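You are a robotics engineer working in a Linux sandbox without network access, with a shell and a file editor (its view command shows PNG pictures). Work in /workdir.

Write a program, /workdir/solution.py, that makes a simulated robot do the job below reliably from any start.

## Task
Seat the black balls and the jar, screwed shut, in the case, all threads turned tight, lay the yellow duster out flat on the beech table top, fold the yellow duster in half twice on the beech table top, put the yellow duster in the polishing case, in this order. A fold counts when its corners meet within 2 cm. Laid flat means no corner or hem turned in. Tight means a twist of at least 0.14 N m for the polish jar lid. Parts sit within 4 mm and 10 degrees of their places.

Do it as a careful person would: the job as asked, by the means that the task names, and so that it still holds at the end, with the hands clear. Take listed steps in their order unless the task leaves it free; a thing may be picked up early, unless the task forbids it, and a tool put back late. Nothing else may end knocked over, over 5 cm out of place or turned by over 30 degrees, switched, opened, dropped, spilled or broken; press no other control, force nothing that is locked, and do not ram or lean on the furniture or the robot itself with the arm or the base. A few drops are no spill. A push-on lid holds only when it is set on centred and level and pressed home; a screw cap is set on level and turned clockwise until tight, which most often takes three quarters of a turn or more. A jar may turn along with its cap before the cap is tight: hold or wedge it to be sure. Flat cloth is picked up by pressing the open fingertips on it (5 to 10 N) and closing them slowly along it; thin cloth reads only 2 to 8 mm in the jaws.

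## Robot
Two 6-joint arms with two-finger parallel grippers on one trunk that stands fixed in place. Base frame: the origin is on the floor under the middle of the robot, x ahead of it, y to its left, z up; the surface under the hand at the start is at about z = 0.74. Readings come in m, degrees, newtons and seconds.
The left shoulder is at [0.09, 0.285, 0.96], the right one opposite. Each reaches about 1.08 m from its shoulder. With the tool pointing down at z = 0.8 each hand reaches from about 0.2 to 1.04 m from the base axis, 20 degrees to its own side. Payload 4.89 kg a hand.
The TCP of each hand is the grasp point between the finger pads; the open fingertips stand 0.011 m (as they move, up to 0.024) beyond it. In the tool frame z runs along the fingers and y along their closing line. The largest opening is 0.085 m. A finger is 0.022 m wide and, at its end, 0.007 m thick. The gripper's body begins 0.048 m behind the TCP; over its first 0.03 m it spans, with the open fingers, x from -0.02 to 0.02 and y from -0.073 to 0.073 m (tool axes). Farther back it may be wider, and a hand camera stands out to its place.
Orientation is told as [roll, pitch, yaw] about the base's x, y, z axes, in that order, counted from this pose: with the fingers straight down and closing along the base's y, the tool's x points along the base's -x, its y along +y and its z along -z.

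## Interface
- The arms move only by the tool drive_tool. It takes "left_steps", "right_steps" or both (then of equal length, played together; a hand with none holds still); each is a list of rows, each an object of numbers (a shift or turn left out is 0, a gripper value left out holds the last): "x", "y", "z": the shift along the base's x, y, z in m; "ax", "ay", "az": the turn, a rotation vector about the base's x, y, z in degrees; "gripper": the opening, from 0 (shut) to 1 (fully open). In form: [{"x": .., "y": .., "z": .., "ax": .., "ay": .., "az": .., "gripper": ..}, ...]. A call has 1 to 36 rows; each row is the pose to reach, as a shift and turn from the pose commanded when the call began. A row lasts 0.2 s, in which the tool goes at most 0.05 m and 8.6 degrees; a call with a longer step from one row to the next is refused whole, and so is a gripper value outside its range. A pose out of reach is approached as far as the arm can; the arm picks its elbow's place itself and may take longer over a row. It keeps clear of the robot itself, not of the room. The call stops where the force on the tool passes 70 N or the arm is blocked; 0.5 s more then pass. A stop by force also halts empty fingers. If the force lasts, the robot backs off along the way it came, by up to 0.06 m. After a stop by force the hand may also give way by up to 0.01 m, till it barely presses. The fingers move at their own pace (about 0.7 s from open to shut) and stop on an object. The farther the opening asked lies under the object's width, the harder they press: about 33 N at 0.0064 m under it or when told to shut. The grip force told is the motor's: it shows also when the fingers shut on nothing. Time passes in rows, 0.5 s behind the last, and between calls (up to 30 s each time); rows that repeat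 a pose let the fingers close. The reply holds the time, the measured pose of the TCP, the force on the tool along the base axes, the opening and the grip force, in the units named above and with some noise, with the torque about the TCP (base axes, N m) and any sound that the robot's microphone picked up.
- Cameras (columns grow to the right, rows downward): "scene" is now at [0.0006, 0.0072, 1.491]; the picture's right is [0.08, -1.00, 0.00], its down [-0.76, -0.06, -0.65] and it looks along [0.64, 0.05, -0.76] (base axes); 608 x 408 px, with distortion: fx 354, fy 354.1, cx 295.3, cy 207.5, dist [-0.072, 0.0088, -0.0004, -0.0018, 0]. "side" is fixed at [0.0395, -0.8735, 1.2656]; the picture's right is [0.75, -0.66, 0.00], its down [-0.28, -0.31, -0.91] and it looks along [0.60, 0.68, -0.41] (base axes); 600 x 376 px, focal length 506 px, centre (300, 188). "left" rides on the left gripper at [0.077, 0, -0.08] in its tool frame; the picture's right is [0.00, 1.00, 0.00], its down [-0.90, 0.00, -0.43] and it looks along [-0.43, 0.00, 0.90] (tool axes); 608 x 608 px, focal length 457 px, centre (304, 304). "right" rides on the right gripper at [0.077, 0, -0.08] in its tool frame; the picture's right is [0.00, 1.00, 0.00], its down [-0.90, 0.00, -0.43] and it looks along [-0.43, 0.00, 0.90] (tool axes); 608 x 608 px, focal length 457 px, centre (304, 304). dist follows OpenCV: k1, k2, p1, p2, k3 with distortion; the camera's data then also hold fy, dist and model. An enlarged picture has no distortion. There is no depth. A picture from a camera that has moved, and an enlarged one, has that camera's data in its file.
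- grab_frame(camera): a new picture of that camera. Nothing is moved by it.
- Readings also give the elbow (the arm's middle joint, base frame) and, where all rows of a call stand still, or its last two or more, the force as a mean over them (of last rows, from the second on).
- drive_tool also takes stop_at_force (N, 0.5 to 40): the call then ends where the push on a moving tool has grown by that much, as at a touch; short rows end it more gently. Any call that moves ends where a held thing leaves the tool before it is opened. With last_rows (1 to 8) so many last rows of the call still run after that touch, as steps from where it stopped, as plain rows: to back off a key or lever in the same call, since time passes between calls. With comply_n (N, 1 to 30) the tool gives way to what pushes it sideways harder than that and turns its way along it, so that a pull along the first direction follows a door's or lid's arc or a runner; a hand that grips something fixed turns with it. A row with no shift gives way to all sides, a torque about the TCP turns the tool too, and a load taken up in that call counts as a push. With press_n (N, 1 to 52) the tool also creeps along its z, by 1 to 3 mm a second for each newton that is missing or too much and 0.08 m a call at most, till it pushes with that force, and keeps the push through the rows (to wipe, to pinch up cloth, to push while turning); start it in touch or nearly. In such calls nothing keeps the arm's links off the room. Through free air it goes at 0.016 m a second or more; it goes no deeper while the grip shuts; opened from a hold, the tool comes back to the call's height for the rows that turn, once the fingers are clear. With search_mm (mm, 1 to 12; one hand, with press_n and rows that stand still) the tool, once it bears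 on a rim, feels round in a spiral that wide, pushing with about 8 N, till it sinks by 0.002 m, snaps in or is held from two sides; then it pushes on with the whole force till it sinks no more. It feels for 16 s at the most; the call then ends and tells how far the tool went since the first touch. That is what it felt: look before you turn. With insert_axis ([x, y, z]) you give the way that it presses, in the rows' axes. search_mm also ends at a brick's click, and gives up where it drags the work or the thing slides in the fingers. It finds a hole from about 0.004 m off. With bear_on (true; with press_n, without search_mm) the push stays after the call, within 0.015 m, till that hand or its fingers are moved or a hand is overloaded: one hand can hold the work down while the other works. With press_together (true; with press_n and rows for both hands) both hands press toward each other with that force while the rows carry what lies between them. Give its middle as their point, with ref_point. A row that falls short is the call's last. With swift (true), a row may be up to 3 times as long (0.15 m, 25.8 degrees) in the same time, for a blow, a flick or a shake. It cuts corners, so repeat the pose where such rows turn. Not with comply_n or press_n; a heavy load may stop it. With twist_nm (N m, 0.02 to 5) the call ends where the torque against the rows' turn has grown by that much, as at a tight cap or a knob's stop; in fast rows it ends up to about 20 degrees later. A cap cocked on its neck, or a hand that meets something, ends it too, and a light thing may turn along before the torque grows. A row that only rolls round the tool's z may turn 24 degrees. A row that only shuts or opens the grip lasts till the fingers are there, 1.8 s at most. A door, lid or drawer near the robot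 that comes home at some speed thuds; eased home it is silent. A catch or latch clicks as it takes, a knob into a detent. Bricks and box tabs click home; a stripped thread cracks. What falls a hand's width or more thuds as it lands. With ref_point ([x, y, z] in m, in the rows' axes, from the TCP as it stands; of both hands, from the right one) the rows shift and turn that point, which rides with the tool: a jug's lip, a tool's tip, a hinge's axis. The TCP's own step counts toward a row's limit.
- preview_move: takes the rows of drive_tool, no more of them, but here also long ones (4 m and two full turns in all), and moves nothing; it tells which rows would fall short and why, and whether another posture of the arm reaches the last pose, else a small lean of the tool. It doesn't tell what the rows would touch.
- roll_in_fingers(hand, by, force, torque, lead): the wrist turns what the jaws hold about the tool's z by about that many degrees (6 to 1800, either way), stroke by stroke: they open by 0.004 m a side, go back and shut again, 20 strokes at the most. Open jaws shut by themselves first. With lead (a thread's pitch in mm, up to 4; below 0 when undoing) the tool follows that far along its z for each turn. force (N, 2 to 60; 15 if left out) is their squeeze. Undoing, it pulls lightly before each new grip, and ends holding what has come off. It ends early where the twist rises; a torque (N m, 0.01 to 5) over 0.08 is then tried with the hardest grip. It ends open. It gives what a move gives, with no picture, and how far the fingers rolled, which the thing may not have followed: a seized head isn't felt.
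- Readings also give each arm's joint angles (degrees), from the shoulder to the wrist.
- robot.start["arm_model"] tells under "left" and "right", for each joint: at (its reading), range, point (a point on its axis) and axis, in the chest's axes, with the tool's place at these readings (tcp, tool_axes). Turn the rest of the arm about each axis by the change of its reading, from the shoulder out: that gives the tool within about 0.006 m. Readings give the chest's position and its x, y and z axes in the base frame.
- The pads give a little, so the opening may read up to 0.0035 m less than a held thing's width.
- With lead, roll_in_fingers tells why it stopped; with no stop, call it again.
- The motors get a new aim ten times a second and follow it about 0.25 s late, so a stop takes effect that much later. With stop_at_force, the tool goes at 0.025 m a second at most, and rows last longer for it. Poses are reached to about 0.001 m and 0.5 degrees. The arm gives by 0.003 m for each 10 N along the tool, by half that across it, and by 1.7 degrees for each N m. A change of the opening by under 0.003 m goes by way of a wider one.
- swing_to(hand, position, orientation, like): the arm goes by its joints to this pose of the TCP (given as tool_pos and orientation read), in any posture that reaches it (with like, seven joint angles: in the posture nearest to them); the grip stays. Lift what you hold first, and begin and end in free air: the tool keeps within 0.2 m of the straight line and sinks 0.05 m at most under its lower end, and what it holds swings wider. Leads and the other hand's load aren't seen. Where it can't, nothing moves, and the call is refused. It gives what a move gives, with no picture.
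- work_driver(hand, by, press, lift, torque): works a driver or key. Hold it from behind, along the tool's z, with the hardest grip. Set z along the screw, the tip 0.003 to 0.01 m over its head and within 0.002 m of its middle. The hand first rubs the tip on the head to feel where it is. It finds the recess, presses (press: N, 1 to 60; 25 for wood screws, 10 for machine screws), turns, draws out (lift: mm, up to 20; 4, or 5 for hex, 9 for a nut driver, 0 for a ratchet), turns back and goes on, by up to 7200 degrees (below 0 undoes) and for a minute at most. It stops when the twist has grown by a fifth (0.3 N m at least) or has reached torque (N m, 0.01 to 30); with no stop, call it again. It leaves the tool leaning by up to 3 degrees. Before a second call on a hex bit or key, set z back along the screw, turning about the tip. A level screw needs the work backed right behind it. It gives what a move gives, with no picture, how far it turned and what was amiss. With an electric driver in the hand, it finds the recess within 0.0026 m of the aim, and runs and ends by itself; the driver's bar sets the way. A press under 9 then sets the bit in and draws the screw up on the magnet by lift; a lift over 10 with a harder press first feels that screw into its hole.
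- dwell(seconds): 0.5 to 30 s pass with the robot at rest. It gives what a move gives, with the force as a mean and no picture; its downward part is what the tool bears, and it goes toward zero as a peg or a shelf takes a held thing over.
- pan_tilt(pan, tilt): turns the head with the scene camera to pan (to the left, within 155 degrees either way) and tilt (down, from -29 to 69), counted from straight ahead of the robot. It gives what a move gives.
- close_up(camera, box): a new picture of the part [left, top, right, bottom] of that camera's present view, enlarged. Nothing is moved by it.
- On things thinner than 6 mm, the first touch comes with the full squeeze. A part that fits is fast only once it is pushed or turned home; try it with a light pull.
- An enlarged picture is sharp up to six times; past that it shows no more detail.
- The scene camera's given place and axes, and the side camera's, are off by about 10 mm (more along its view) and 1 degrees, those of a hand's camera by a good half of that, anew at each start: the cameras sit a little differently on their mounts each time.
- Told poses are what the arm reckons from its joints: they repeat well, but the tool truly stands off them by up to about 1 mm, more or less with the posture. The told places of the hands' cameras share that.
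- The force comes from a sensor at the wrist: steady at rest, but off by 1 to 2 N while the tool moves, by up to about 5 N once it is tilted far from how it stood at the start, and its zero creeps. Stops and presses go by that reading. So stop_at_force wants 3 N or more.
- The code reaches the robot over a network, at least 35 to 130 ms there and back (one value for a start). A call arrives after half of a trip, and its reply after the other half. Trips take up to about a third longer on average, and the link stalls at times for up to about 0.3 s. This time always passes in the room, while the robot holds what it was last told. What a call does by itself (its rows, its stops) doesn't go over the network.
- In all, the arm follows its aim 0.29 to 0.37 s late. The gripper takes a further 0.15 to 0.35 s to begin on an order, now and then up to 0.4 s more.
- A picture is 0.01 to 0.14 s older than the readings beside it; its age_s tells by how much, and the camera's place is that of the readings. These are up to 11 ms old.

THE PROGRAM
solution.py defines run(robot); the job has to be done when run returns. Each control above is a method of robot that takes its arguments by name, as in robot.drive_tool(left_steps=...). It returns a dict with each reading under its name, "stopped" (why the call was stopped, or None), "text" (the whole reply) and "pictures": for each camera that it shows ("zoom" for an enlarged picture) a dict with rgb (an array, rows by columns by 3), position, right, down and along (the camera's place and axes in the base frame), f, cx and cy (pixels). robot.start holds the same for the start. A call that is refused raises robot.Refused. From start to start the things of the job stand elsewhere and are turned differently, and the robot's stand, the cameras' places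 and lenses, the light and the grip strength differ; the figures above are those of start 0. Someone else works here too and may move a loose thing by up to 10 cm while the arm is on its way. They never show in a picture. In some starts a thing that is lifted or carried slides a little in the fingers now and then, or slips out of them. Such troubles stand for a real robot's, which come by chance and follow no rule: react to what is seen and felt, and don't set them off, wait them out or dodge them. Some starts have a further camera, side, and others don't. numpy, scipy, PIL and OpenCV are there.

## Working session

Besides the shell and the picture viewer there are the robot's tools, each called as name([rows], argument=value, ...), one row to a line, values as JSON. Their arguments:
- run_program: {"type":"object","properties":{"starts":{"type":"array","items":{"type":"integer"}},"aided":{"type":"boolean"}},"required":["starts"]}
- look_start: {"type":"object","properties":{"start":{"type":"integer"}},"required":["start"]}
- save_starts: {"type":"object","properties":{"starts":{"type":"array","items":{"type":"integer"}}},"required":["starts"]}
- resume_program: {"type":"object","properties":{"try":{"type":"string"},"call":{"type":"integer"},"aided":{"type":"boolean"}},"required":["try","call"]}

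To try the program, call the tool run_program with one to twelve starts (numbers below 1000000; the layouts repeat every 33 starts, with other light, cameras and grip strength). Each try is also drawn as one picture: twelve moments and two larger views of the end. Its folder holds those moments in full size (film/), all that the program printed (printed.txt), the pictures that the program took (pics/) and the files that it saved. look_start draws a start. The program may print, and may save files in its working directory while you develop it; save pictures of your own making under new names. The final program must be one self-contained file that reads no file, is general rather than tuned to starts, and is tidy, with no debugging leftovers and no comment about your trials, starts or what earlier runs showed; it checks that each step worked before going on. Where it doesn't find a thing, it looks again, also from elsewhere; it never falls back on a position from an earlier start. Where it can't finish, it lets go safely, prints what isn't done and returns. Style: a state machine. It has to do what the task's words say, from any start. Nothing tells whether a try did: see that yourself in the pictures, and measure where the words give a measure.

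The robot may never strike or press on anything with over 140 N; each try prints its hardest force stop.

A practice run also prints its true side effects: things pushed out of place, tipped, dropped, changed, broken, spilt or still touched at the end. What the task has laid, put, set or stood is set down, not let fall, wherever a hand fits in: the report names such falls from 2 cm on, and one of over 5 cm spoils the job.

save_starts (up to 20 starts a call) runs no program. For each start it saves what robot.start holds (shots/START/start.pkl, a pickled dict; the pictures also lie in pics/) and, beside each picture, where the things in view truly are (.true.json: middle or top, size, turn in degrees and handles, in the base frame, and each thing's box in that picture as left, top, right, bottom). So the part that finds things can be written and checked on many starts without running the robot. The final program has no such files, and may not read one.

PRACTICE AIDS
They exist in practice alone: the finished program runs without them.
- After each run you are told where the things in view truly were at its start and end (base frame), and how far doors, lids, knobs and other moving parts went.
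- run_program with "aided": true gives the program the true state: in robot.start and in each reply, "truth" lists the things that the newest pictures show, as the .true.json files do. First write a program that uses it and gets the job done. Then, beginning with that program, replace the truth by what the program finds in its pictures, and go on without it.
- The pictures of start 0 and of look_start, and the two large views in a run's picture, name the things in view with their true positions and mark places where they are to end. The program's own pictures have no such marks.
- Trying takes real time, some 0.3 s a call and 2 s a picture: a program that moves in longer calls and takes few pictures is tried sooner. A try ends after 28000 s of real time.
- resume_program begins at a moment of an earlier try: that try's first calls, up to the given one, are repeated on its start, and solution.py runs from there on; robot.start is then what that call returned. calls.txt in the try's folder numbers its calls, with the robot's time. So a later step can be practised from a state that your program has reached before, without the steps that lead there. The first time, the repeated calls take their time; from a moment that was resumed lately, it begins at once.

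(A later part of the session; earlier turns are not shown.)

```bash
cd /workdir; cat src/a_core.py src/b_view.py
```

```text
"""Packs the polishing case: both balls, the jar screwed shut, then the duster, spread and folded twice.

Lengths are in metres and angles in degrees, in the base frame. A pose is (x, y, z, yaw, lean_x, lean_y):
the TCP, the tool's turn about the vertical, and the horizontal way and amount by which the fingers lean.
"""
import functools
import itertools
from collections import Counter, namedtuple

import cv2
import numpy as np
from scipy import ndimage
from scipy.optimize import least_squares, minimize
from scipy.spatial.distance import cdist
from scipy.spatial.transform import Rotation

HANDS = ("left", "right")
OTHER = {"left": "right", "right": "left"}
UP = np.array([0.0, 0.0, 1.0])

# The robot
TOOL_DOWN = np.diag([-1.0, 1.0, -1.0])
CAMERA_PLACE = np.array([0.077, 0.0, -0.08])
CAMERA_AXES = np.array([[0.0, 1.0, 0.0], [-0.9026, 0.0, -0.4305], [-0.4305, 0.0, 0.9026]]).T
FULL_OPEN = 0.085
FINGER_HALF_WIDTH = 0.011
ROW_KEYS = ("x", "y", "z", "ax", "ay", "az")
MAX_ROWS = 36

# The things
TABLE_Z = 0.74
BALL_RADIUS = 0.0064
REST_LIFT = 0.0048
JAR_FLATS, JAR_SHOULDER, JAR_HEIGHT, POLISH_RADIUS = 0.042, 0.034, 0.045, 0.0147
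LID_RADIUS, LID_HEIGHT = 0.0205, 0.012
CASE_HALF, CASE_HEIGHT, CASE_FLOOR = np.array([0.1385, 0.1043]), 0.020, 0.005
TRAY_AT, TRAY_HALF = np.array([-0.034, 0.0]), 0.0975
POCKET_AT = np.array([0.0922, 0.0])
SOCKETS_AT = np.array([[0.0922, 0.07], [0.0922, -0.07]])
DUSTER_SIDE = 0.293


class Setback(Exception):
    """A step did not work out; the state machine recovers and tries it again."""


# ---------------------------------------------------------------- geometry

def unit(vector):
    return vector / max(np.linalg.norm(vector), 1e-9)


def distance(a, b):
    return float(np.linalg.norm(np.subtract(a, b)))


def heading(angle):
    return np.array([np.cos(np.radians(angle)), np.sin(np.radians(angle))])


def bearing(vector):
    return float(np.degrees(np.arctan2(vector[1], vector[0])))


def wrap(angle, period=360.0):
    return (angle + period / 2) % period - period / 2


def above(points, height):
    """Points of the plan at a height over the table."""
    points = np.asarray(points, float)[..., :2]
    return np.concatenate([points, np.full(points.shape[:-1] + (1,), TABLE_Z + height)], axis=-1)


def ring(centre, radius, count=24, start=0.0):
    return np.asarray(centre)[:2] + radius * heading(start + np.arange(count) * 360 / count).T


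def rectangle(half):
    return np.array([[1, 1], [-1, 1], [-1, -1], [1, -1]]) * half


def divided(rows, parts=4):
    """The rows, with others set in evenly between them."""
    return np.vstack([rows[:1]] + [np.linspace(a, b, parts + 1)[1:] for a, b in itertools.pairwise(rows)])


class Frame:
    """An origin and a direction in the plan."""

    def __init__(self, origin, angle):
        self.origin, self.angle = np.array(origin, float), float(angle)
        self.axes = np.array([heading(angle), heading(angle + 90)])

    def to_base(self, points):
        return self.origin + np.asarray(points) @ self.axes

    def to_local(self, points):
        return (np.asarray(points)[..., :2] - self.origin) @ self.axes.T


def tool_axes(pose):
    lean = Rotation.from_rotvec([pose[5], -pose[4], 0.0], degrees=True)
    return (lean * Rotation.from_rotvec([0.0, 0.0, pose[3]], degrees=True)).as_matrix() @ TOOL_DOWN


def turn_between(pose, goal):
    return Rotation.from_matrix(tool_axes(goal) @ tool_axes(pose).T).as_rotvec(degrees=True)


def shifted(pose, shift):
    moved = np.array(pose, float)
    moved[:len(shift)] += shift
    return moved


def raised(pose, rise):
    return shifted(pose, UP * rise)


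def tip_length(width):
    """How far the fingertips stand beyond the TCP; they swing on an arc as they close."""
    return 0.057 * np.sqrt(1 - (width / 0.114 - 0.103) ** 2) - 0.0329


def pose_with(offset, point, yaw, lean=(0.0, 0.0)):
    """The pose that brings a place given in tool axes to a point."""
    pose = np.r_[point, yaw, lean]
    return shifted(pose, -tool_axes(pose) @ offset)


def place_of(offset, pose):
    return pose[:3] + tool_axes(pose) @ offset


TIP = UP * tip_length(0.0)


# ---------------------------------------------------------------- arms

class Arm:
    """Reach and outline of one arm, taken from the robot's own joint model."""

    def __init__(self, model, chest):
        point, axis = np.array(model["point"]) + chest, np.array(model["axis"])
        tcp = np.array(model["tcp"]) + chest
        self.base = point[0]
        self.upper = np.linalg.norm(np.cross(point[3] - point[1], axis[1]))
        self.fore = np.linalg.norm(np.cross(point[4] - point[3], axis[1]))
        self.inset = (point[5] - point[0]) @ axis[1]
        self.knuckle = abs((point[6] - point[5]) @ axis[5])
        self.tool = abs((tcp - point[5]) @ axis[6])

    def azimuth(self, point):
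        out = np.asarray(point)[:2] - self.base[:2]
        return bearing(out) - np.degrees(np.arcsin(np.clip(self.inset / np.linalg.norm(out), -1, 1)))

    def wrist(self, pose):
        """The three wrist joints, from the forearm's end to the tool's root."""
        along = tool_axes(pose)[:, 2]
        root = pose[:3] - self.tool * along
        side = np.r_[heading(self.azimuth(root) + 90), 0.0]
        middle = root - self.knuckle * unit(np.cross(along, side))
        return middle - self.inset * side, middle, root

    def spare(self, pose):
        """The stretch that the arm has left at a pose; below zero it is out of reach."""
        end, middle, root = self.wrist(pose)
        roughly = pose[3] - self.azimuth(root)
        roll = roughly + wrap(bearing((middle - root) @ tool_axes(pose)) - roughly)
        return self.upper + self.fore - 0.010 - distance(end, self.base) if abs(roll) < 165 else -1.0

    def leaning(self, offset, point, yaw, lean=(0.0, 0.0), most=60):
        """Like pose_with, leaning outward as much as it takes to reach; None if that is too much."""
        out = heading(self.azimuth(point))
        for more in range(0, most + 1, 2):
            pose = pose_with(offset, point, yaw, lean + more * out)
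            if self.spare(pose) >= 0:
                return pose
        return None

    def pitching(self, offset, point, yaw, tilt=0.0, most=34):
        """Like leaning, but about the fingers' closing line only, which thus stays level."""
        sense = np.sign(heading(yaw) @ heading(self.azimuth(point))) or 1.0
        for pitch in np.arange(tilt * sense, most + 1, 2) * sense:
            pose = pose_with(offset, point, yaw, pitch * heading(yaw))
            if min(self.spare(pose), self.spare(raised(pose, 0.04))) >= 0:
                return pose
        return None

    def lifted(self, pose, height):
        """A pose over the given one with the TCP at least this high, leaning as reach asks."""
        point = above(pose, max(height, pose[2] - TABLE_Z))
        reached = self.leaning(np.zeros(3), point, pose[3], pose[4:])
        return np.r_[point, pose[3:]] if reached is None else reached

    def spheres(self, pose):
        """Centres and radii of spheres that cover the forearm, wrist, gripper and camera."""
        end, middle, root = self.wrist(pose)
        span, way = distance(end, self.base), unit(end - self.base)
        along = (span ** 2 + self.upper ** 2 - self.fore ** 2) / (2 * span)
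        elbow = self.base + along * way + np.sqrt(max(self.upper ** 2 - along ** 2, 0)) * unit(UP - way * way[2])
        gripper = np.array([[0, 0, 0.01], [0, 0.03, -0.03], [0, -0.03, -0.03], [0, 0.035, -0.065],
                            [0, -0.035, -0.065], CAMERA_PLACE, [0, 0, -0.11], [0, 0, -0.15], [0, 0, -0.19]])
        centres = np.vstack([np.linspace(elbow, end, 7), (end + middle) / 2, middle, root,
                             pose[:3] + gripper @ tool_axes(pose).T])
        return centres, np.r_[[0.06] * 10, 0.02, [0.027] * 4, 0.03, [0.048] * 3]


class Rig:
    """The robot's calls, with its latest readings and the hand cameras' true mounts."""

    def __init__(self, robot):
        self.robot = robot
        self.readings = dict(robot.start)
        chest = np.array(robot.start["chest position"])
        self.arms = {hand: Arm(robot.start["arm_model"][hand], chest) for hand in HANDS}
        self.mounts = {hand: np.zeros(6) for hand in HANDS}
        self.facing = 0.0

    def call(self, name, **arguments):
        reply = getattr(self.robot, name)(**arguments)
        self.readings.update(reply)
        DBG.call(self, name, arguments, reply)  #DBG
        return reply

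    def width(self, hand):
        return self.readings[hand + "_width"]

    def force(self, hand):
        return np.array(self.readings[hand + "_ft_force"])

    def pose(self, hand):
        position = np.array(self.readings[hand + "_tool_pos"])
        turn = Rotation.from_euler("xyz", self.readings[hand + "_orientation"], degrees=True)
        along = turn.apply(-UP)
        lean = unit(along[:2]) * np.degrees(np.arctan2(np.linalg.norm(along[:2]), -along[2]))
        upright = Rotation.from_rotvec([-lean[1], lean[0], 0.0], degrees=True) * turn
        azimuth = self.arms[hand].azimuth(position)
        return np.r_[position, azimuth + wrap(upright.as_rotvec(degrees=True)[2] - azimuth), lean]

    def gap(self, poses):
        """The least room between the two arms at these poses."""
        (left, left_radii), (right, right_radii) = (self.arms[hand].spheres(poses[hand]) for hand in HANDS)
        return (cdist(left, right) - left_radii[:, None] - right_radii).min()

    def follow(self, paths, pace=0.045, turn_pace=7.5, width=None, **options):
        """Moves the hands together through their lists of poses; returns why that was stopped, or None."""
        tracks = {hand: [self.pose(hand)] for hand in paths}
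        for goals in zip(*paths.values()):
            legs = [(track[-1], goal) for track, goal in zip(tracks.values(), goals)]
            length = max(max(distance(a[:3], b[:3]) / pace, distance(a[3:], b[3:]) / turn_pace) for a, b in legs)
            for track, (a, b) in zip(tracks.values(), legs):
                track.extend(np.linspace(a, b, int(length) + 2)[1:])
        done, last = 0, len(next(iter(tracks.values()))) - 1
        while done < last:
            end = min(done + MAX_ROWS, last)
            while any(distance(pose[3:], track[done][3:]) > 150
                      for track in tracks.values() for pose in track[done:end + 1]):
                end -= 1
            steps = {hand + "_steps": [self.row(track[done], pose, width) for pose in track[done + 1:end + 1]]
                     for hand, track in tracks.items()}
            stopped = self.call("drive_tool", **steps, **options)["stopped"]
            if stopped:
                return stopped
            done = end
        return None

    @staticmethod
    def row(origin, pose, width):
        row = dict(zip(ROW_KEYS, np.r_[pose[:3] - origin[:3], turn_between(origin, pose)].tolist()))
        if width is not None:
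            row["gripper"] = float(np.clip(width / FULL_OPEN, 0, 1))
        return row

    def move_all(self, paths, **options):
        """Like follow, for moves that have to arrive."""
        if any(pose is None for path in paths.values() for pose in path):
            raise Setback("a pose is out of reach")
        stopped = self.follow(paths, **options)
        if stopped:
            raise Setback(stopped)
        for hand, path in paths.items():
            if distance(self.pose(hand)[:3], path[-1][:3]) > 0.015:
                raise Setback(f"the {hand} hand fell short of its goal")

    def move(self, hand, *path, **options):
        self.move_all({hand: path}, **options)

    def travel(self, hand, goal, height=0.11, **options):
        """Goes to a pose by a way that keeps the TCP at least this high over the table."""
        if goal is None:
            raise Setback("a pose is out of reach")
        other = OTHER[hand]
        if any(self.gap({hand: pose, other: self.pose(other)}) < 0.06
               for pose in np.linspace(self.pose(hand), goal, 8)[1:]):
            self.park(other)
        self.move(hand, *self.way_to(hand, goal, height), **options)

    def way_to(self, hand, goal, height):
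        return [self.arms[hand].lifted(pose, height) for pose in (self.pose(hand), goal)] + [goal]

    def park(self, hand):
        """Draws a hand back to its own side, out of the other's way and view."""
        arm = self.arms[hand]
        place = above(arm.base[:2] + 0.45 * heading(self.facing + (20 if hand == "left" else -20)), 0.35)
        if distance(self.pose(hand)[:3], place) > 0.03:
            self.move(hand, *self.way_to(hand, np.r_[place, arm.azimuth(place), 0, 0], 0.11))

    def touch(self, hand, depth, force=4.0):
        """Sinks by at most this depth; tells whether the tool met something."""
        return bool(self.follow({hand: [raised(self.pose(hand), -depth)]}, pace=0.003, stop_at_force=force))

    def grip(self, hands, *widths, **options):
        rows = [{"gripper": float(np.clip(width / FULL_OPEN, 0, 1))} for width in widths]
        self.call("drive_tool", **{hand + "_steps": rows for hand in hands}, **options)

    def view(self, hand):
        picture = self.call("grab_frame", camera=hand)["pictures"][hand]
        return View.of_hand(picture, self.pose(hand), self.mounts[hand])

    def sighting(self, hand, point, reach, yaw=None, lean=(0.0, 0.0)):
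        """The pose whose camera sees a point from this far, clear of the fingers."""
        arm = self.arms[hand]
        offset = CAMERA_PLACE + reach * CAMERA_AXES @ unit(np.array([0.0, -0.17, 1.0]))
        return arm.leaning(offset, point, arm.azimuth(point) if yaw is None else yaw, np.array(lean))

    def look(self, hand, point, reach, yaw=None, lean=(0.0, 0.0)):
        self.travel(hand, self.sighting(hand, point, reach, yaw, lean), width=FULL_OPEN)
        self.call("dwell", seconds=0.5)
        return self.view(hand)


# ---------------------------------------------------------------- pictures

class View:
    """A picture with the place and lens of its camera."""

    def __init__(self, picture, position=None, axes=None):
        self.picture, self.rgb = picture, picture["rgb"]
        self.position = np.array(picture["position"]) if position is None else position
        self.axes = np.c_[picture["right"], picture["down"], picture["along"]] if axes is None else axes
        self.focal = np.array([picture["f"], picture.get("fy", picture["f"])])
        self.centre = np.array([picture["cx"], picture["cy"]]) - 0.5
        self.radial = np.array(picture.get("dist", (0.0, 0.0)))[:2]

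    @classmethod
    def of_hand(cls, picture, pose, mount):
        axes = tool_axes(pose) @ CAMERA_AXES @ Rotation.from_rotvec(mount[3:]).as_matrix()
        return cls(picture, place_of(CAMERA_PLACE + mount[:3], pose), axes)

    def bulge(self, rays):
        square = np.minimum((rays ** 2).sum(axis=-1, keepdims=True), 2.0)
        return 1 + self.radial[0] * square + self.radial[1] * square ** 2

    def project(self, points):
        local = (points - self.position) @ self.axes
        rays = local[..., :2] / np.maximum(local[..., 2:], 1e-3)
        return (rays * self.bulge(rays) * self.focal + self.centre).astype(np.float32)

    def ground(self, pixels, height=0.0):
        """Where the rays through these pixels come to a height over the table."""
        seen = rays = (np.asarray(pixels, float) - self.centre) / self.focal
        for _ in range(4):
            rays = seen / self.bulge(rays)
        rays = rays @ self.axes.T[:2] + self.axes[:, 2]
        return self.position[:2] + rays[..., :2] * (TABLE_Z + height - self.position[2]) / rays[..., 2:]

    def shows(self, points):
        pixels = self.project(points)
        return ((pixels >= 0) & (pixels <= np.array(self.rgb.shape[1::-1]) - 1)).all(axis=-1)

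    def sample(self, points):
        """The picture's green at a list of points in space."""
        return ndimage.map_coordinates(self.rgb[..., 1], self.project(points).T[::-1], order=1, output=np.float32)


class Plan:
    """A view redrawn to scale as seen from above, with its colours told relative to the table's wood."""

    def __init__(self, view, centre, half, scale, height=0.0):
        self.view, self.scale, self.corner = view, scale, np.asarray(centre)[:2] - half
        steps = np.arange(int(2 * half / scale))
        self.points = self.to_base(np.stack(np.meshgrid(steps, steps), axis=-1))
        pixels = view.project(above(self.points, height))
        self.seen = ((pixels >= 0) & (pixels <= np.array(view.rgb.shape[1::-1]) - 1)).all(axis=-1)
        self.rgb = cv2.remap(view.rgb, pixels, None, cv2.INTER_LINEAR, borderMode=cv2.BORDER_REPLICATE)
        self.light, self.red, self.yellow = np.moveaxis(tones(self.rgb) - wood_tone(view.rgb), -1, 0)

    def to_base(self, cells):
        return self.corner + np.asarray(cells) * self.scale

    def to_cells(self, points):
        return np.round((np.asarray(points)[..., :2] - self.corner) / self.scale).astype(np.int32)

    def inside(self, polygon):
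        return cv2.fillPoly(np.zeros(self.seen.shape, np.uint8), [self.to_cells(polygon)], 1) > 0

    def at(self, image, points):
        cells = np.clip(self.to_cells(points), 0, len(image) - 1)
        return image[cells[..., 1], cells[..., 0]]

    def disc(self, size):
        cells = int(size / self.scale) // 2 * 2 + 1
        return cv2.getStructuringElement(cv2.MORPH_ELLIPSE, (cells, cells))

    def blobs(self, mask, speck=0.0, crack=0.0):
        """The outlines of a mask's patches, largest first, with cracks closed and specks left out."""
        mask = cv2.morphologyEx(mask.astype(np.uint8), cv2.MORPH_CLOSE, self.disc(crack))
        mask = cv2.morphologyEx(mask, cv2.MORPH_OPEN, self.disc(speck))
        contours = cv2.findContours(mask, cv2.RETR_EXTERNAL, cv2.CHAIN_APPROX_NONE)[0]
        outlines = [self.to_base(contour[:, 0]) for contour in contours if cv2.contourArea(contour) > 0]
        return sorted(outlines, key=area, reverse=True)

    def wood(self):
        return self.seen & (self.light > -0.6) & (abs(self.red) < 0.13) & (abs(self.yellow - 0.02) < 0.22)


def tones(rgb):
    """Logarithms of green, of red over green and of green over blue."""
    red, green, blue = np.moveaxis(np.log(cv2.GaussianBlur(rgb.astype(np.float32), (0, 0), 0.8) + 8), -1, 0)
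    return np.stack([green, red - green, green - blue], axis=-1)


def wood_tone(rgb):
    """The tones of the light, warm wood in a picture, whatever the camera's exposure and cast."""
    values = tones(rgb)[::3, ::3].reshape(-1, 3)
    light, red, yellow = values.T
    warm = values[(red > 0.02) & (red < 0.42) & (yellow > 0.17) & (yellow < 0.68) & (yellow > red) & (light > 4.4)]
    if len(warm) < 50:
        return np.array([5.15, 0.21, 0.37], np.float32)
    return np.median(warm[warm[:, 0] > np.percentile(warm[:, 0], 95) - 0.4], axis=0)


def area(outline):
    return cv2.contourArea(np.float32(outline))


def centroid(outline):
    moments = cv2.moments(np.float32(outline) * 1000)
    return np.array([moments["m10"], moments["m01"]]) / moments["m00"] / 1000


def resampled(outline, step):
    closed = np.vstack([outline, outline[:1]])
    run = np.r_[0, np.cumsum(np.linalg.norm(np.diff(closed, axis=0), axis=1))]
    marks = np.arange(0, run[-1], step)
    return np.c_[np.interp(marks, run, closed[:, 0]), np.interp(marks, run, closed[:, 1])]


def hull(points):
    return cv2.convexHull(np.float32(points))[:, 0].astype(float)


def depth_in(outline, point):
    """How far a point lies inside an outline; below zero outside it."""
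    return cv2.pointPolygonTest(np.float32(outline), (float(point[0]), float(point[1])), True)


def box_around(outline, towards):
    """The frame and half sizes of the least rectangle round an outline, with its x axis nearest a bearing."""
    centre, _, angle = cv2.minAreaRect(np.float32(outline) * 1000)
    frame = Frame(np.array(centre) / 1000, towards + wrap(angle - towards, 90))
    return frame, abs(frame.to_local(outline)).max(axis=0)
```

```bash
cd /workdir; cat src/e_duster.py src/f_bench.py
```

```text
# ---------------------------------------------------------------- the duster in pictures

Tip = namedtuple("Tip", "point inward angle merit")


def duster_mask(plan):
    tint = plan.yellow - plan.red
    possible = plan.seen & (plan.red > -0.25) & (plan.light > -2.0)
    surely = tint[possible & (tint > 0.28)]
    return possible & (tint > (np.clip(0.35 * np.median(surely), 0.14, 0.25) if len(surely) else 0.25))


def line_through(points):
    """The middle of a run of points, its direction from first to last, and their scatter about that line."""
    middle = points.mean(axis=0)
    _, spread, axes = np.linalg.svd(points - middle, full_matrices=False)
    return middle, axes[0] * np.sign(axes[0] @ (points[-1] - points[0])), spread[1] / np.sqrt(len(points))


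def crossing(first, second):
    along = np.linalg.lstsq(np.c_[first[1], -second[1]], second[0] - first[0], rcond=None)[0][0]
    return first[0] + along * first[1]


class Shape:
    """The outline of the duster as it lies."""

    def __init__(self, outline):
        self.outline = resampled(ndimage.gaussian_filter1d(outline, 1.0, axis=0, mode="wrap"), 0.001)
        self.centre = centroid(outline)
        self.cover = area(outline) / DUSTER_SIDE ** 2

    def run(self, index, first, last):
        return self.outline[(index + np.arange(first, last, np.sign(last - first))) % len(self.outline)]

    def tips(self):
        """The outline's points; the merit of each tells how much it looks like a corner of the cloth."""
        back, ahead = (np.roll(self.outline, shift, axis=0) - self.outline for shift in (12, -12))
        bend = np.linalg.norm(back + ahead, axis=1)
        tips = []
        for index in np.flatnonzero((bend > 0.006) & (bend == ndimage.maximum_filter1d(bend, 17, mode="wrap"))):
            point, inward = self.outline[index], unit(back[index] + ahead[index])
            if depth_in(self.outline, point + 0.004 * inward) > 0:
                sides = line_through(self.run(index, -4, -32)), line_through(self.run(index, 4, 32))
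                angle = np.degrees(np.arccos(np.clip(sides[0][1] @ sides[1][1], -1, 1)))
                flaws = [(angle - 88) / 16, distance(crossing(*sides), point) / 0.005,
                         (sides[0][2] + sides[1][2]) / 0.002]
                tips.append(Tip(point, inward, angle, 1 / (1 + np.sum(np.square(flaws)))))
        return tips

    def corners(self):
        """The corners of the four-sided figure that the outline's sides follow, anticlockwise."""
        frame, half = box_around(self.outline, 0.0)
        local = frame.to_local(self.outline) / half
        sides = []
        for angle in (0, 90, 180, 270):
            out, along = local @ heading(angle), abs(local @ heading(angle + 90))
            sides.append(line_through(self.outline[(out > along) & (along < 0.8)]))
        return np.array([crossing(sides[i], sides[(i + 1) % 4]) for i in range(4)])

    def is_flat(self):
        if self.cover < 0.9:
            return False
        corners = self.corners()
        dent = max(-depth_in(self.outline, point) for point in np.vstack([corners, resampled(corners, 0.01)]))
        DBG.log("flat?", self.cover, dent, np.linalg.norm(corners - np.roll(corners, 1, 0), axis=1))  #DBG
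        return dent < 0.009


def find_duster(view, centre, half=0.34, scale=0.001):
    """The duster's shape in a view and whether all of it shows, or None."""
    plan = Plan(view, centre, half, scale, height=0.002)
    blobs = plan.blobs(duster_mask(plan), speck=0.003, crack=0.003)
    if not blobs or area(blobs[0]) < 0.003:
        return None
    hidden = cv2.morphologyEx((~plan.seen | (plan.light < -0.7) & (plan.yellow < -0.12)).astype(np.uint8),
                              cv2.MORPH_OPEN, plan.disc(0.012))
    shape = Shape(blobs[0])
    shape.whole = plan.at(cv2.dilate(hidden, plan.disc(0.008)), shape.outline).sum() < 8
    return shape



# ---------------------------------------------------------------- looking about

class Bench:
    """What is known of the table and the case, and the ways to look at them."""

    def __init__(self, rig):
        self.rig = rig
        self.table = self.half = self.case = None
        self.views = []
        self.calibrated = set()

    def find_table(self, attempt):
        rig = self.rig
        views = [View(rig.robot.start["pictures"]["scene"])]
        if attempt:
            for pan in (-50, 50, 0):
                rig.call("pan_tilt", pan=pan, tilt=58 - 8 * attempt)
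                views.append(View(rig.call("grab_frame", camera="scene")["pictures"]["scene"]))
        found = find_table(views)
        if found is None:
            raise Setback("the table is not in sight")
        self.table, self.half = found
        rig.facing = self.table.angle

    def on_table(self, point, margin):
        """The nearest point that lies this far inside the table's edges."""
        limit = self.half - margin
        return self.table.to_base(np.clip(self.table.to_local(point), -limit, limit))

    def calibrate(self, attempt):
        """Finds how each hand camera sits, from the grain of the table seen from five sides."""
        rig = self.rig
        for hand in [hand for hand in HANDS if hand not in self.calibrated]:
            arm = rig.arms[hand]
            way = heading(bearing(self.table.origin - arm.base[:2]) + 15 * (0, 1, -1)[attempt % 3])
            spot = above(self.on_table(arm.base[:2] + (0.55 + 0.04 * attempt) * way, 0.14), 0.0)
            out = arm.azimuth(spot)
            shots = []
            for turn, reach, lean in ((0, 0.36, (0, 0)), (-75, 0.28, (0, 12)), (0, 0.27, (-15, 0)),
                                      (10, 0.30, (14, 0)), (75, 0.28, (0, -12))):
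                view = rig.look(hand, spot, reach, out + turn, Frame((0, 0), out).to_base(lean))
                shots.append((view.picture, rig.pose(hand)))
            mount = find_mount(shots, spot)
            if mount is None:
                raise Setback(f"the {hand} camera's pictures do not agree")
            rig.mounts[hand] = mount
            self.calibrated.add(hand)

    def nearer_hand(self, point):
        return min(HANDS, key=lambda hand: distance(self.rig.arms[hand].base[:2], point[:2]))

    def overview(self, point, reach=0.5, hand=None, turn=0.0):
        hand = hand or self.nearer_hand(point)
        self.rig.park(OTHER[hand])
        return self.rig.look(hand, above(point, 0.0), reach, self.rig.arms[hand].azimuth(point) + turn)

    def survey(self, attempt=0):
        """Takes pictures of the whole table top, and finds its edges and the case in them."""
        spots = np.array([[-0.4, 0.55], [-0.4, -0.05], [-0.4, -0.6]]) + 0.15 * heading(120 * attempt) * (attempt > 0)
        self.views = [self.overview(spot, 0.55) for spot in self.table.to_base(spots * self.half)]
        self.table, self.half = find_table(self.views) or (self.table, self.half)
        case = next(filter(None, (find_case(view, self.table) for view in self.views[::-1])), None)
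        if case is None:
            raise Setback("the case is not in sight")
        self.case = case

    def search_views(self):
        """Yields views of the table: those at hand, then new ones, then closer ones from other sides."""
        yield from self.views[::-1]
        self.survey()
        yield from self.views[::-1]
        for along, depth in itertools.product(np.linspace(-0.8, 0.8, 5), (-0.55, 0.4)):
            yield self.overview(self.table.to_base(self.half * (depth, along)), 0.36, turn=60 * np.sign(depth))

    def see_case(self, hand=None, turn=0.0):
        """Measures the case anew; returns a close view of its seats."""
        for _ in range(2):
            view = self.overview(self.case.to_base(POCKET_AT - (0.015, 0)), 0.26, hand, turn)
            case, clarity = fit_case(view, self.case)
            DBG.log("case", case.origin, case.angle, clarity); DBG.pics[-1]["tag"] = "case"  #DBG
            if clarity > 0.33:
                self.case = case
                return view
            self.survey()
        raise Setback("the case's rims do not show")
```

```bash
cd /workdir; cat src/h_fold.py exp/e11.py exp/e12.py
```

```text
# ---------------------------------------------------------------- handling the duster

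# A hold sets the open fingers astride a point, closing along a bearing, then takes the fingertips through its
# stops: rows of x, y, height over the table, the hand's turn since the pinch, and its lean in x and y.
Hold = namedtuple("Hold", "point closing stops")
P = dict(bite=0.026, tilt=42, smooth=True, over=0.0)
PINCH_FORCE, SMOOTH_FORCE = 9, 4


class Folder:
    """Spreads, folds and stows the duster."""

    def __init__(self, bench):
        self.bench, self.rig = bench, bench.rig
        self.site = self.place = None

    def choose_site(self):
        """The place and direction for spreading the duster that both hands reach best."""
        bench, half = self.bench, DUSTER_SIDE / 2
        case = bench.case.to_base(rectangle(CASE_HALF))
        choices = []
        for depth, along, turn in itertools.product(np.arange(0.19, 0.32, 0.02), np.arange(-0.5, 0.5, 0.02),
                                                    (0, 90, -90)):
            site = Frame(bench.table.to_base([depth - bench.half[0], along]), bench.table.angle + turn)
            apart = -depth_in(case, site.origin)
            if abs(along) < bench.half[1] - 0.23 and apart > half + (0.12 if turn else 0.06):
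                reach = max(distance(corner, self.rig.arms[hand].base[:2]) for corner, hand
                            in zip(site.to_base(rectangle(half)), ("left", "left", "right", "right")))
                room = min(apart, 0.27) + min(depth, 0.22)
                choices.append((max(reach, 0.86) - 0.3 * room + 0.01 * reach + abs(site.angle) / 1000, site))
        return min(choices, key=lambda choice: choice[0])[1]

    def see(self):
        """The duster's shape, from a view of all of it."""
        bench = self.bench
        wide = (find_duster(view, view.ground(view.centre), 0.5, 0.002) for view in bench.search_views())
        for place in itertools.chain([] if self.place is None else [self.place], (shape.centre for shape in wide if shape)):
            for _ in range(3):
                shape = find_duster(bench.overview(place), place)
                if shape is None or shape.whole and distance(shape.centre, place) < 0.08:
                    break
                place = shape.centre
            if shape:
                self.place = shape.centre
                DBG.cloth("seen"); DBG.log("shape", shape.centre, shape.cover, shape.whole); DBG.pics[-1]["tag"] = "duster"  #DBG
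                return shape
        raise Setback("the duster is not in sight")

    def postures(self, hand, hold, slack, tilts):
        """The poses in which a hand can pinch for a hold, each with its cost and the tilt that it keeps."""
        arm, postures = self.rig.arms[hand], []
        azimuths = [arm.azimuth(point) for point in (hold.point, hold.stops[-1])]
        for turn, side, tilt in itertools.product(range(-slack, slack + 1, 15), (90, -90), tilts):
            yaw = azimuths[0] + wrap(hold.closing + side + turn - azimuths[0])
            wound = max(abs(yaw - azimuths[0]), abs(yaw + hold.stops[-1][3] - azimuths[1]))
            pose = arm.pitching(TIP, above(hold.point, 0.0), yaw, tilt) if wound < 155 else None
            if pose is not None:
                postures.append((abs(turn) / 40 + np.linalg.norm(pose[4:]) / 20 + (wound / 140) ** 3, pose, tilt))
        return postures

    def route(self, hand, hold, first, tilt):
        """The poses from a pinch through the stops of its hold, or None if one is out of reach."""
        poses = [first]
        for x, y, height, turn, *lean in hold.stops:
            yaw = first[3] + turn
            pose = self.rig.arms[hand].leaning(TIP, above((x, y), height), yaw, lean + tilt * heading(yaw), 76)
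            if pose is None or np.linalg.norm(pose[4:]) > 50 + 60 * height:
                return None
            poses.append(pose)
        return [raised(pose, FINGER_HALF_WIDTH * np.sin(np.radians(np.linalg.norm(pose[4:])))) for pose in poses]

    def plan(self, holds, slack=15):
        """The cheapest way to give one or two holds to the hands, as its cost and their routes, or None."""
        tilts = (0,) if len(holds) == 1 else (0, 10, -10, 20, -20)
        postures = {(hand, index): self.postures(hand, hold, slack, tilts)
                    for hand in HANDS for index, hold in enumerate(holds)}

        @functools.cache
        def route(hand, index, choice):
            return self.route(hand, holds[index], *postures[hand, index][choice][1:])

        plans = []
        for hands in itertools.permutations(HANDS, len(holds)):
            options = [[(posture[0], hand, index, choice) for choice, posture in enumerate(postures[hand, index])]
                       for index, hand in enumerate(hands)]
            for picks in sorted(itertools.product(*options), key=lambda picks: sum(pick[0] for pick in picks))[:250]:
                routes = {pick[1]: route(*pick[1:]) for pick in picks}
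                if all(routes.values()) and (len(holds) == 1 or all(
                        self.rig.gap(dict(zip(routes, poses))) > 0.02 for poses in zip(*routes.values()))):
                    leans = sum(distance(poses[-1][4:], hold.stops[-1][4:]) for poses, hold in zip(routes.values(), holds))
                    plans.append((sum(pick[0] for pick in picks) + leans / 30, routes))
                    break
        return min(plans, key=lambda plan: plan[0], default=None)

    def hover(self, poses, width, height=0.12):
        """Brings the hands over these poses."""
        rig = self.rig
        goals = {hand: rig.arms[hand].lifted(pose, height) for hand, pose in poses.items()}
        if len(goals) == 1:
            rig.park(OTHER[next(iter(goals))])
        elif any(rig.gap(dict(zip(HANDS, both))) < 0.015
                 for both in zip(*(np.linspace(rig.pose(hand), goals[hand], 12) for hand in HANDS))):
            for hand in HANDS:
                rig.park(hand)
        rig.move_all({hand: rig.way_to(hand, goal, height) for hand, goal in goals.items()}, width=width)

    def press_and_slide(self, routes, widths, force, fixed):
        """Presses the fingertips on the cloth and changes their opening; the one nearer a fixed point stays put."""
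        rig, poses = self.rig, {hand: route[0] for hand, route in routes.items()}
        self.hover(poses, widths[0])
        rig.move_all({hand: [raised(pose, 0.04), raised(pose, 0.014)] for hand, pose in poses.items()}, pace=0.025)
        for hand in poses:
            rig.touch(hand, 0.02)
        rig.call("drive_tool", **{hand + "_steps": [{"z": 0.0}] * 5 for hand in poses}, press_n=force)
        steps, openings = {}, np.r_[np.linspace(*widths, 12), widths[1]]
        for hand, pose in poses.items():
            line = heading(pose[3] + 90)
            drift = 0 * line if fixed is None else line * np.sign(line @ (fixed - place_of(TIP, pose)[:2])) / 2
            steps[hand + "_steps"] = [rig.row(pose, shifted(pose, drift * (widths[0] - before)), opening)
                                      for before, opening in itertools.pairwise(openings)]
        rig.call("drive_tool", **steps, press_n=force)
        rig.follow({hand: [raised(rig.pose(hand), 0.007)] for hand in poses}, pace=0.002, width=widths[1])

    def check_hold(self, hands):
        for hand in hands:
            if self.rig.width(hand) < 0.001:
                raise Setback(f"the {hand} hand has no hold of the duster")

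    def withdraw(self, hands, shift=(0.0, 0.0)):
        rig = self.rig
        rig.follow({hand: [rig.arms[hand].lifted(shifted(rig.pose(hand), shift), height) for height in (0, 0.1)]
                    for hand in hands}, pace=0.012)

    def smooth(self, points, way):
        """Pins the cloth at these points with one finger each, and strokes it outward with the other."""
        plan = self.plan([Hold(point, bearing(way), [(*point, 0.02, 0, 0, 0)]) for point in points], slack=30)
        if plan:
            self.press_and_slide(plan[1], (0.003, 0.05), SMOOTH_FORCE, np.mean(points, axis=0) - way)
            self.withdraw(plan[1])

    def perform(self, plan, width, fixed, way):
        """Pinches, follows the routes of a plan, and draws the fingers off the cloth along a way."""
        rig, routes = self.rig, plan[1]
        self.press_and_slide(routes, (width, 0.0), PINCH_FORCE, fixed)
        for hand in routes: rig.view(hand); DBG.pics[-1]["tag"] = "pinched"  #DBG
        self.check_hold(routes)
        rig.move_all({hand: poses[1:] for hand, poses in routes.items()}, pace=0.025)
        self.check_hold(routes)
        for hand in routes: rig.view(hand); DBG.pics[-1]["tag"] = "laid"  #DBG
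        DBG.cloth("laid")  #DBG
        if way is not None:
            rig.follow({hand: [raised(rig.pose(hand), 0.003)] * 3 for hand in routes}, width=0.016)
            self.withdraw(routes, 0.045 * way)

    def draw_out(self, tip):
        """Hangs the duster from one tip and trails it over the site, which bares its other corners."""
        table, middle = self.bench.table, self.site.origin
        way = table.axes[1] * np.sign(table.axes[1] @ (middle - self.bench.case.origin))
        stops = [(*point, height, 0, 0, 0) for point, height in (
            ((tip.point + self.place) / 2, 0.25), (middle, 0.44), (middle - 0.16 * way, 0.44),
            (middle - 0.16 * way, 0.40), (middle + 0.20 * way, 0.035), (middle + 0.25 * way, 0.003))]
        plan = self.plan([Hold(tip.point + 0.017 * tip.inward, bearing(tip.inward), divided(stops))], slack=75)
        if plan:
            self.perform(plan, 0.04, self.place, way)
            self.place = middle + 0.06 * way
        return bool(plan)

    def spread_plan(self, tips):
        """A plan to lift the duster by two tips and trail it onto the site, and the way in which it trails."""
        site, plans = self.site, []
        points = np.array([tip.point + 0.02 * tip.inward for tip in tips])
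        first = Frame(points.mean(axis=0), site.angle + wrap(bearing(points[0] - points[1]) + 90 - site.angle, 180))
        swing, body = site.angle - first.angle, np.sign(first.to_local(self.place)[0]) * first.axes[0]
        for sense in (-1, 1):
            way = sense * site.axes[0]
            stations = [(first.origin + 0.02 * body, 0.04, 0, 0), ((first.origin + self.place) / 2, 0.22, 0, 0)]
            stations += [(site.origin + along * way, height, swing, tilt) for along, height, tilt in (
                (-0.2, 0.36, 0), (-0.2, 0.30, 0), (0.07, 0.035, P["tilt"]), (0.115, 0.002, P["tilt"]))]
            plan = self.plan([Hold(point, first.angle, divided([
                (*Frame(middle, first.angle + turn).to_base(0.995 * first.to_local(point)), height, turn, *(-tilt * way))
                for middle, height, turn, tilt in stations])) for point in points], slack=45)
            if plan:
                plans.append((plan, way))
        return min(plans, key=lambda choice: choice[0][0], default=None)

    def spread(self, shape):
        """Opens the duster further, by two corners if two show, else by one tip."""
        tips, pairs = shape.tips(), []
        for a, b in itertools.combinations(tips, 2) if shape.cover > 0.28 else ():
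            span = distance(a.point, b.point)
            across = Frame(a.point, bearing(b.point - a.point)).to_local(shape.outline)[:, 1]
            if 0.15 < span < 0.315:
                pairs.append((a.merit + b.merit + 3 * min(span, 0.28) - 12 * min(across.max(), -across.min()), a, b))
        for merit, a, b in sorted(pairs, key=lambda pair: -pair[0])[:4]:
            choice = merit > 0.9 and self.spread_plan((a, b))
            if choice:
                plan, way = choice
                DBG.log("PAIR", merit, a.point, a.merit, b.point, b.merit, plan[0]); DBG.pics[-1]["picks"] = [a.point, b.point]  #DBG
                self.perform(plan, 0.04, self.place, way)
                self.place = self.site.origin
                return
        for tip in sorted(tips, key=lambda tip: -tip.merit - 6 * distance(tip.point, shape.centre)):
            DBG.log("SINGLE", tip.point, tip.merit); DBG.pics[-1]["picks"] = [tip.point]  #DBG
            if self.draw_out(tip):
                return
        raise Setback("no tip of the duster is in reach")

    def fold_plan(self, corners, hands):
        """A plan to lay the first two of four corners on the last two, with the points where the fingers end."""
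        holds, ends = [], []
        for share in (0.06, 0.94) if hands == 2 else (0.5,):
            edge, goal = corners[[0, 3]] * (1 - share) + corners[[1, 2]] * share
            way = unit(goal - edge)
            start, end = edge + P["bite"] * way, goal - (P["bite"] - 0.002) * way
            stops = [(*(start + (end - start) * along), 0.004 + height * distance(start, end), 0, *(-tilt * P["tilt"] * way))
                     for along, height, tilt in ((0.02, 0.08, 0), (0.2, 0.28, 0), (0.5, 0.40, 0.1), (0.8, 0.29, 0.7),
                                                 (0.98 + P["over"], 0.11, 1), (1.0, 0.0, 1))]
            holds.append(Hold(edge + (P["bite"] - 0.006) / 2 * way, bearing(way), divided(stops)))
            ends.append(end)
        plan = self.plan(holds, slack=30)
        return plan and (plan, np.array(ends), way)

    def trail_stops(self, point, end, way, length, turn=0.0, drag=0.04, floor=0.0):
        return divided([(*point, length / 2, 0, 0, 0), (*point, length + 0.04, 0, 0, 0)] + [
            (*(end - back * way), floor + height, turn, *(-tilt * way)) for back, height, tilt in (
                (length + drag, length + 0.04, 0), (length + drag, length + 0.01, 0), (0.6 * length, 0.7 * length, 33),
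                (0.025, 0.024, 47), (0, 0.004, 47))])

    def let_go(self):
        rig = self.rig
        holding = [hand for hand in HANDS if rig.width(hand) < 0.02]
        if holding:
            rig.follow({hand: [raised(rig.pose(hand), min(TABLE_Z + 0.04 - rig.pose(hand)[2], 0))] for hand in holding}, pace=0.03)
            rig.grip(holding, 0.04)
            rig.follow({hand: [rig.arms[hand].lifted(rig.pose(hand), 0.12)] for hand in holding})
def run(robot):
    rig=Rig(robot); DBG.rig=rig; DBG.on=True; b=Bench(rig); p=Packer(b); f=Folder(b); S=WHICH(robot)
    v=dict(zip((0,1,2,3,4,5,6,7,8,9,11,12),'EEC EES EMC EMS eEC eES eMC eMS MEC MES MMC MMS'.split()))[S]; DBG.log('VARIANT',v,S)
    def tr(g):
        try: return g()
        except Setback as e: DBG.log('SETBACK',e); f.let_go()
    def see(t):
        sh=f.see(); DBG.pics[-1]['step']=t; DBG.snap(f); return sh
    def edge(sh,n,bite):
        P['bite']=bite; P['over']=0.045*(n==2)
        C=sh.corners(); rolls=[np.roll(C,k,0) for k in range(4)]
        if n==2: rolls=[c for c in rolls if distance(c[0],c[1])<distance(c[1],c[2])]
        plans=[q for q in (f.fold_plan(c,3-n) for c in rolls) if q]
        plan,ends,way=min(plans,key=lambda q:q[0][0]); f.perform(plan,bite+0.006,sh.centre,way)
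        see('raw%d'%n); f.smooth(ends-0.015*way,way); f.way=-way
    def mid(sh,n):
        C=sh.corners(); opts=[]
        for k in range(4):
            c=np.roll(C,k,0)
            if n==2 and distance(c[0],c[1])>distance(c[1],c[2]): continue
            way=unit(c[2]+c[3]-c[0]-c[1])
            pts=[(c[0]+c[3])/2*(1-s)+(c[1]+c[2])/2*s for s in((0.055,0.945) if n==1 else (0.5,))]
            q=f.plan([Hold(x,bearing(way),f.trail_stops(x,x+0.08*way,way,0.125)) for x in pts],0)
            if q: opts.append((q,way))
        plan,way=min(opts,key=lambda q:q[0][0]); f.perform(plan,0.045,None,way); f.way=way
    def stow(sh):
        box,half=box_around(sh.outline,bearing(f.way)); tray=b.case.to_base(TRAY_AT)
        if v[2]=='C':
            tn=wrap(b.case.angle-box.angle,90)
            plan=f.plan([Hold(box.origin,box.angle,divided([(*box.origin,0.04,0,0,0),(*box.origin,0.1,0,0,0),(*tray,0.1,tn,0,0),(*tray,0.05,tn,0,0),(*tray,0.015,tn,0,0)]))],0)
            f.perform(plan,0.06,None,None); h=next(iter(plan[1])); rig.touch(h,0.015); rig.grip([h],*np.linspace(0.004,0.062,12),press_n=3); f.withdraw([h])
        else:
            x=box.to_base([half[0]-0.033,0]); opts=[]
            for k in range(4):
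                way=heading(b.case.angle+90*k)
                q=k and f.plan([Hold(x,box.angle,f.trail_stops(x,tray+0.025*way,way,0.1,wrap(bearing(way)-box.angle),0.01,0.005))],0)
                if q: opts.append((q,way))
            plan,way=min(opts,key=lambda q:q[0][0]); f.perform(plan,0.044,None,way)
        f.place=tray
    try:
        b.find_table(0); b.calibrate(0); DBG.tag='survey'; b.survey(); DBG.tag=''
        for g in (p.seat_jar,p.screw_lid):
            for i in range(5):
                try:
                    if g(): break
                except Setback as e:
                    DBG.log('SETBACK',e); print(str(e)[:70]); rig.grip(['right'],.06); rig.follow({'right':[raised(rig.pose('right'),.05)]})
            else: break
        f.site=f.choose_site()
        for i in range(9):
            sh=see('s%d'%i); t=DBG.truth('yellow duster')[0]; K=np.array(t['own_corners'])
            if t['lies_open']>=0.96 and np.linalg.norm(K-np.roll(K,1,0),axis=1).min()>0.275: break
            tr(lambda:f.spread(sh))
        else: return
        tr(lambda:mid(sh,1) if v[0]=='M' else edge(sh,1,0.03 if v[0]=='E' else 0.022)); sh=see('f1')
        tr(lambda:mid(sh,2) if v[1]=='M' else edge(sh,2,0.03)); sh=see('f2')
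        tr(lambda:stow(sh)); see('in')
    finally: DBG.save()
def run(robot):
    rig,b,f=RESTORE(robot,SNAP); T=b.table; X=T.axes[0]; H='right'; edge=-b.half[0]+0.005
    def see(t):
        sh=f.see(); DBG.snap(f); return sh
    def side(t): rig.call('grab_frame',camera='scene'); DBG.pics[-1]['tag']='side '+t; DBG.cloth(t)
    def pic(): rig.view(H); DBG.pics[-1]['tag']='pinched'
    def quad(sh): C=sh.corners(); return np.roll(C,-np.argmin(C.sum(1)),0)
    def slide(sh):
        C=quad(sh); near=(C[0]+C[3])/2; ax=unit(C[1]+C[2]-C[0]-C[3]); p=near+0.05*ax
        yaw=bearing(ax); w=0.08; a=pose_with(UP*tip_length(w),above(p,0.002),yaw)
        f.hover({H:a},w); rig.move(H,raised(a,0.02)); rig.touch(H,0.025); rig.call('drive_tool',right_steps=[{'z':0.0}]*4,press_n=5)
        g=rig.pose(H); g[:2]=T.to_base([edge+0.05-0.024,T.to_local(p)[1]]); g[3]=T.angle
        rig.follow({H:[g]},pace=0.008,press_n=5); f.withdraw([H])
    def clamp(p):
        q=T.to_base([edge-0.004,T.to_local(p)[1]]); yaw=T.angle+90
        def P_(back,z): return pose_with(TIP,above(q-back*X,z),yaw,80*X)
        rig.park('left'); rig.move(H,P_(0.05,0.12),P_(0.05,-0.005),width=0.06); rig.move(H,P_(0,-0.005),pace=0.015); pic()
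        for w in(0.04,0.02,0.0): rig.follow({H:[P_(0,0.002)]*2},width=w)
        rig.grip([H],0); pic(); return q,yaw
    def off(way):
        rig.follow({H:[raised(rig.pose(H),0.003)]*3},width=0.016); f.withdraw([H],0.045*way)
    try:
        slide(see('a')); C=quad(see('b')); DBG.log('C',C)
        s=0.6; e=C[0]*(1-s)+C[3]*s; g=C[1]*(1-s)+C[2]*s; way=unit(g-e)
        q,yaw=clamp(e); bite=DUSTER_SIDE-distance(q,g); end=g-bite*way; L=distance(q,end); DBG.log('bite',bite)
        tn=wrap(bearing(C[2]-C[1])-bearing(C[3]-C[0]))
        way_=[rig.arms[H].leaning(TIP,above(q+(end-q)*a,0.012+h*L),yaw+tn*a,t*way) for a,h,t in divided([(0,0,80),(0.04,0.14,60),(0.2,0.32,35),(0.5,0.42,0),(0.8,0.31,-25),(1.02,0.12,-35),(1,0,-35)])]
        rig.move(H,*way_[:13],pace=0.02); side('mid'); rig.move(H,*way_[13:],pace=0.02); side('laid'); pic(); off(way)
        slide(see('c')); C=quad(see('d')); q,yaw=clamp((C[0]+C[3])/2); DBG.snap(f)
        end=b.case.to_base(TRAY_AT)-0.055*X
        st=[(q,0.01,80),(q+0.01*X,0.05,60),(q+0.05*X,0.16,45),(end+0.10*X,0.16,45),(end+0.1*X,0.125,45),(end+0.06*X,0.09,45),(end+0.015*X,0.04,45),(end,0.016,45)]
        way_=[pose_with(TIP,above(p,h),yaw,t*X) for p,h,t in st]
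        rig.move(H,*way_[:3],pace=0.02); side('hang'); pic(); rig.move(H,*way_[3:],pace=0.02); side('laid'); pic(); rig.follow({H:[raised(rig.pose(H),0.003)]*3},width=0.016); rig.move(H,shifted(rig.pose(H),np.r_[-0.03*X,0.02]),pace=0.01)
        f.place=b.case.to_base(TRAY_AT); see('in')
    finally: DBG.save()
```

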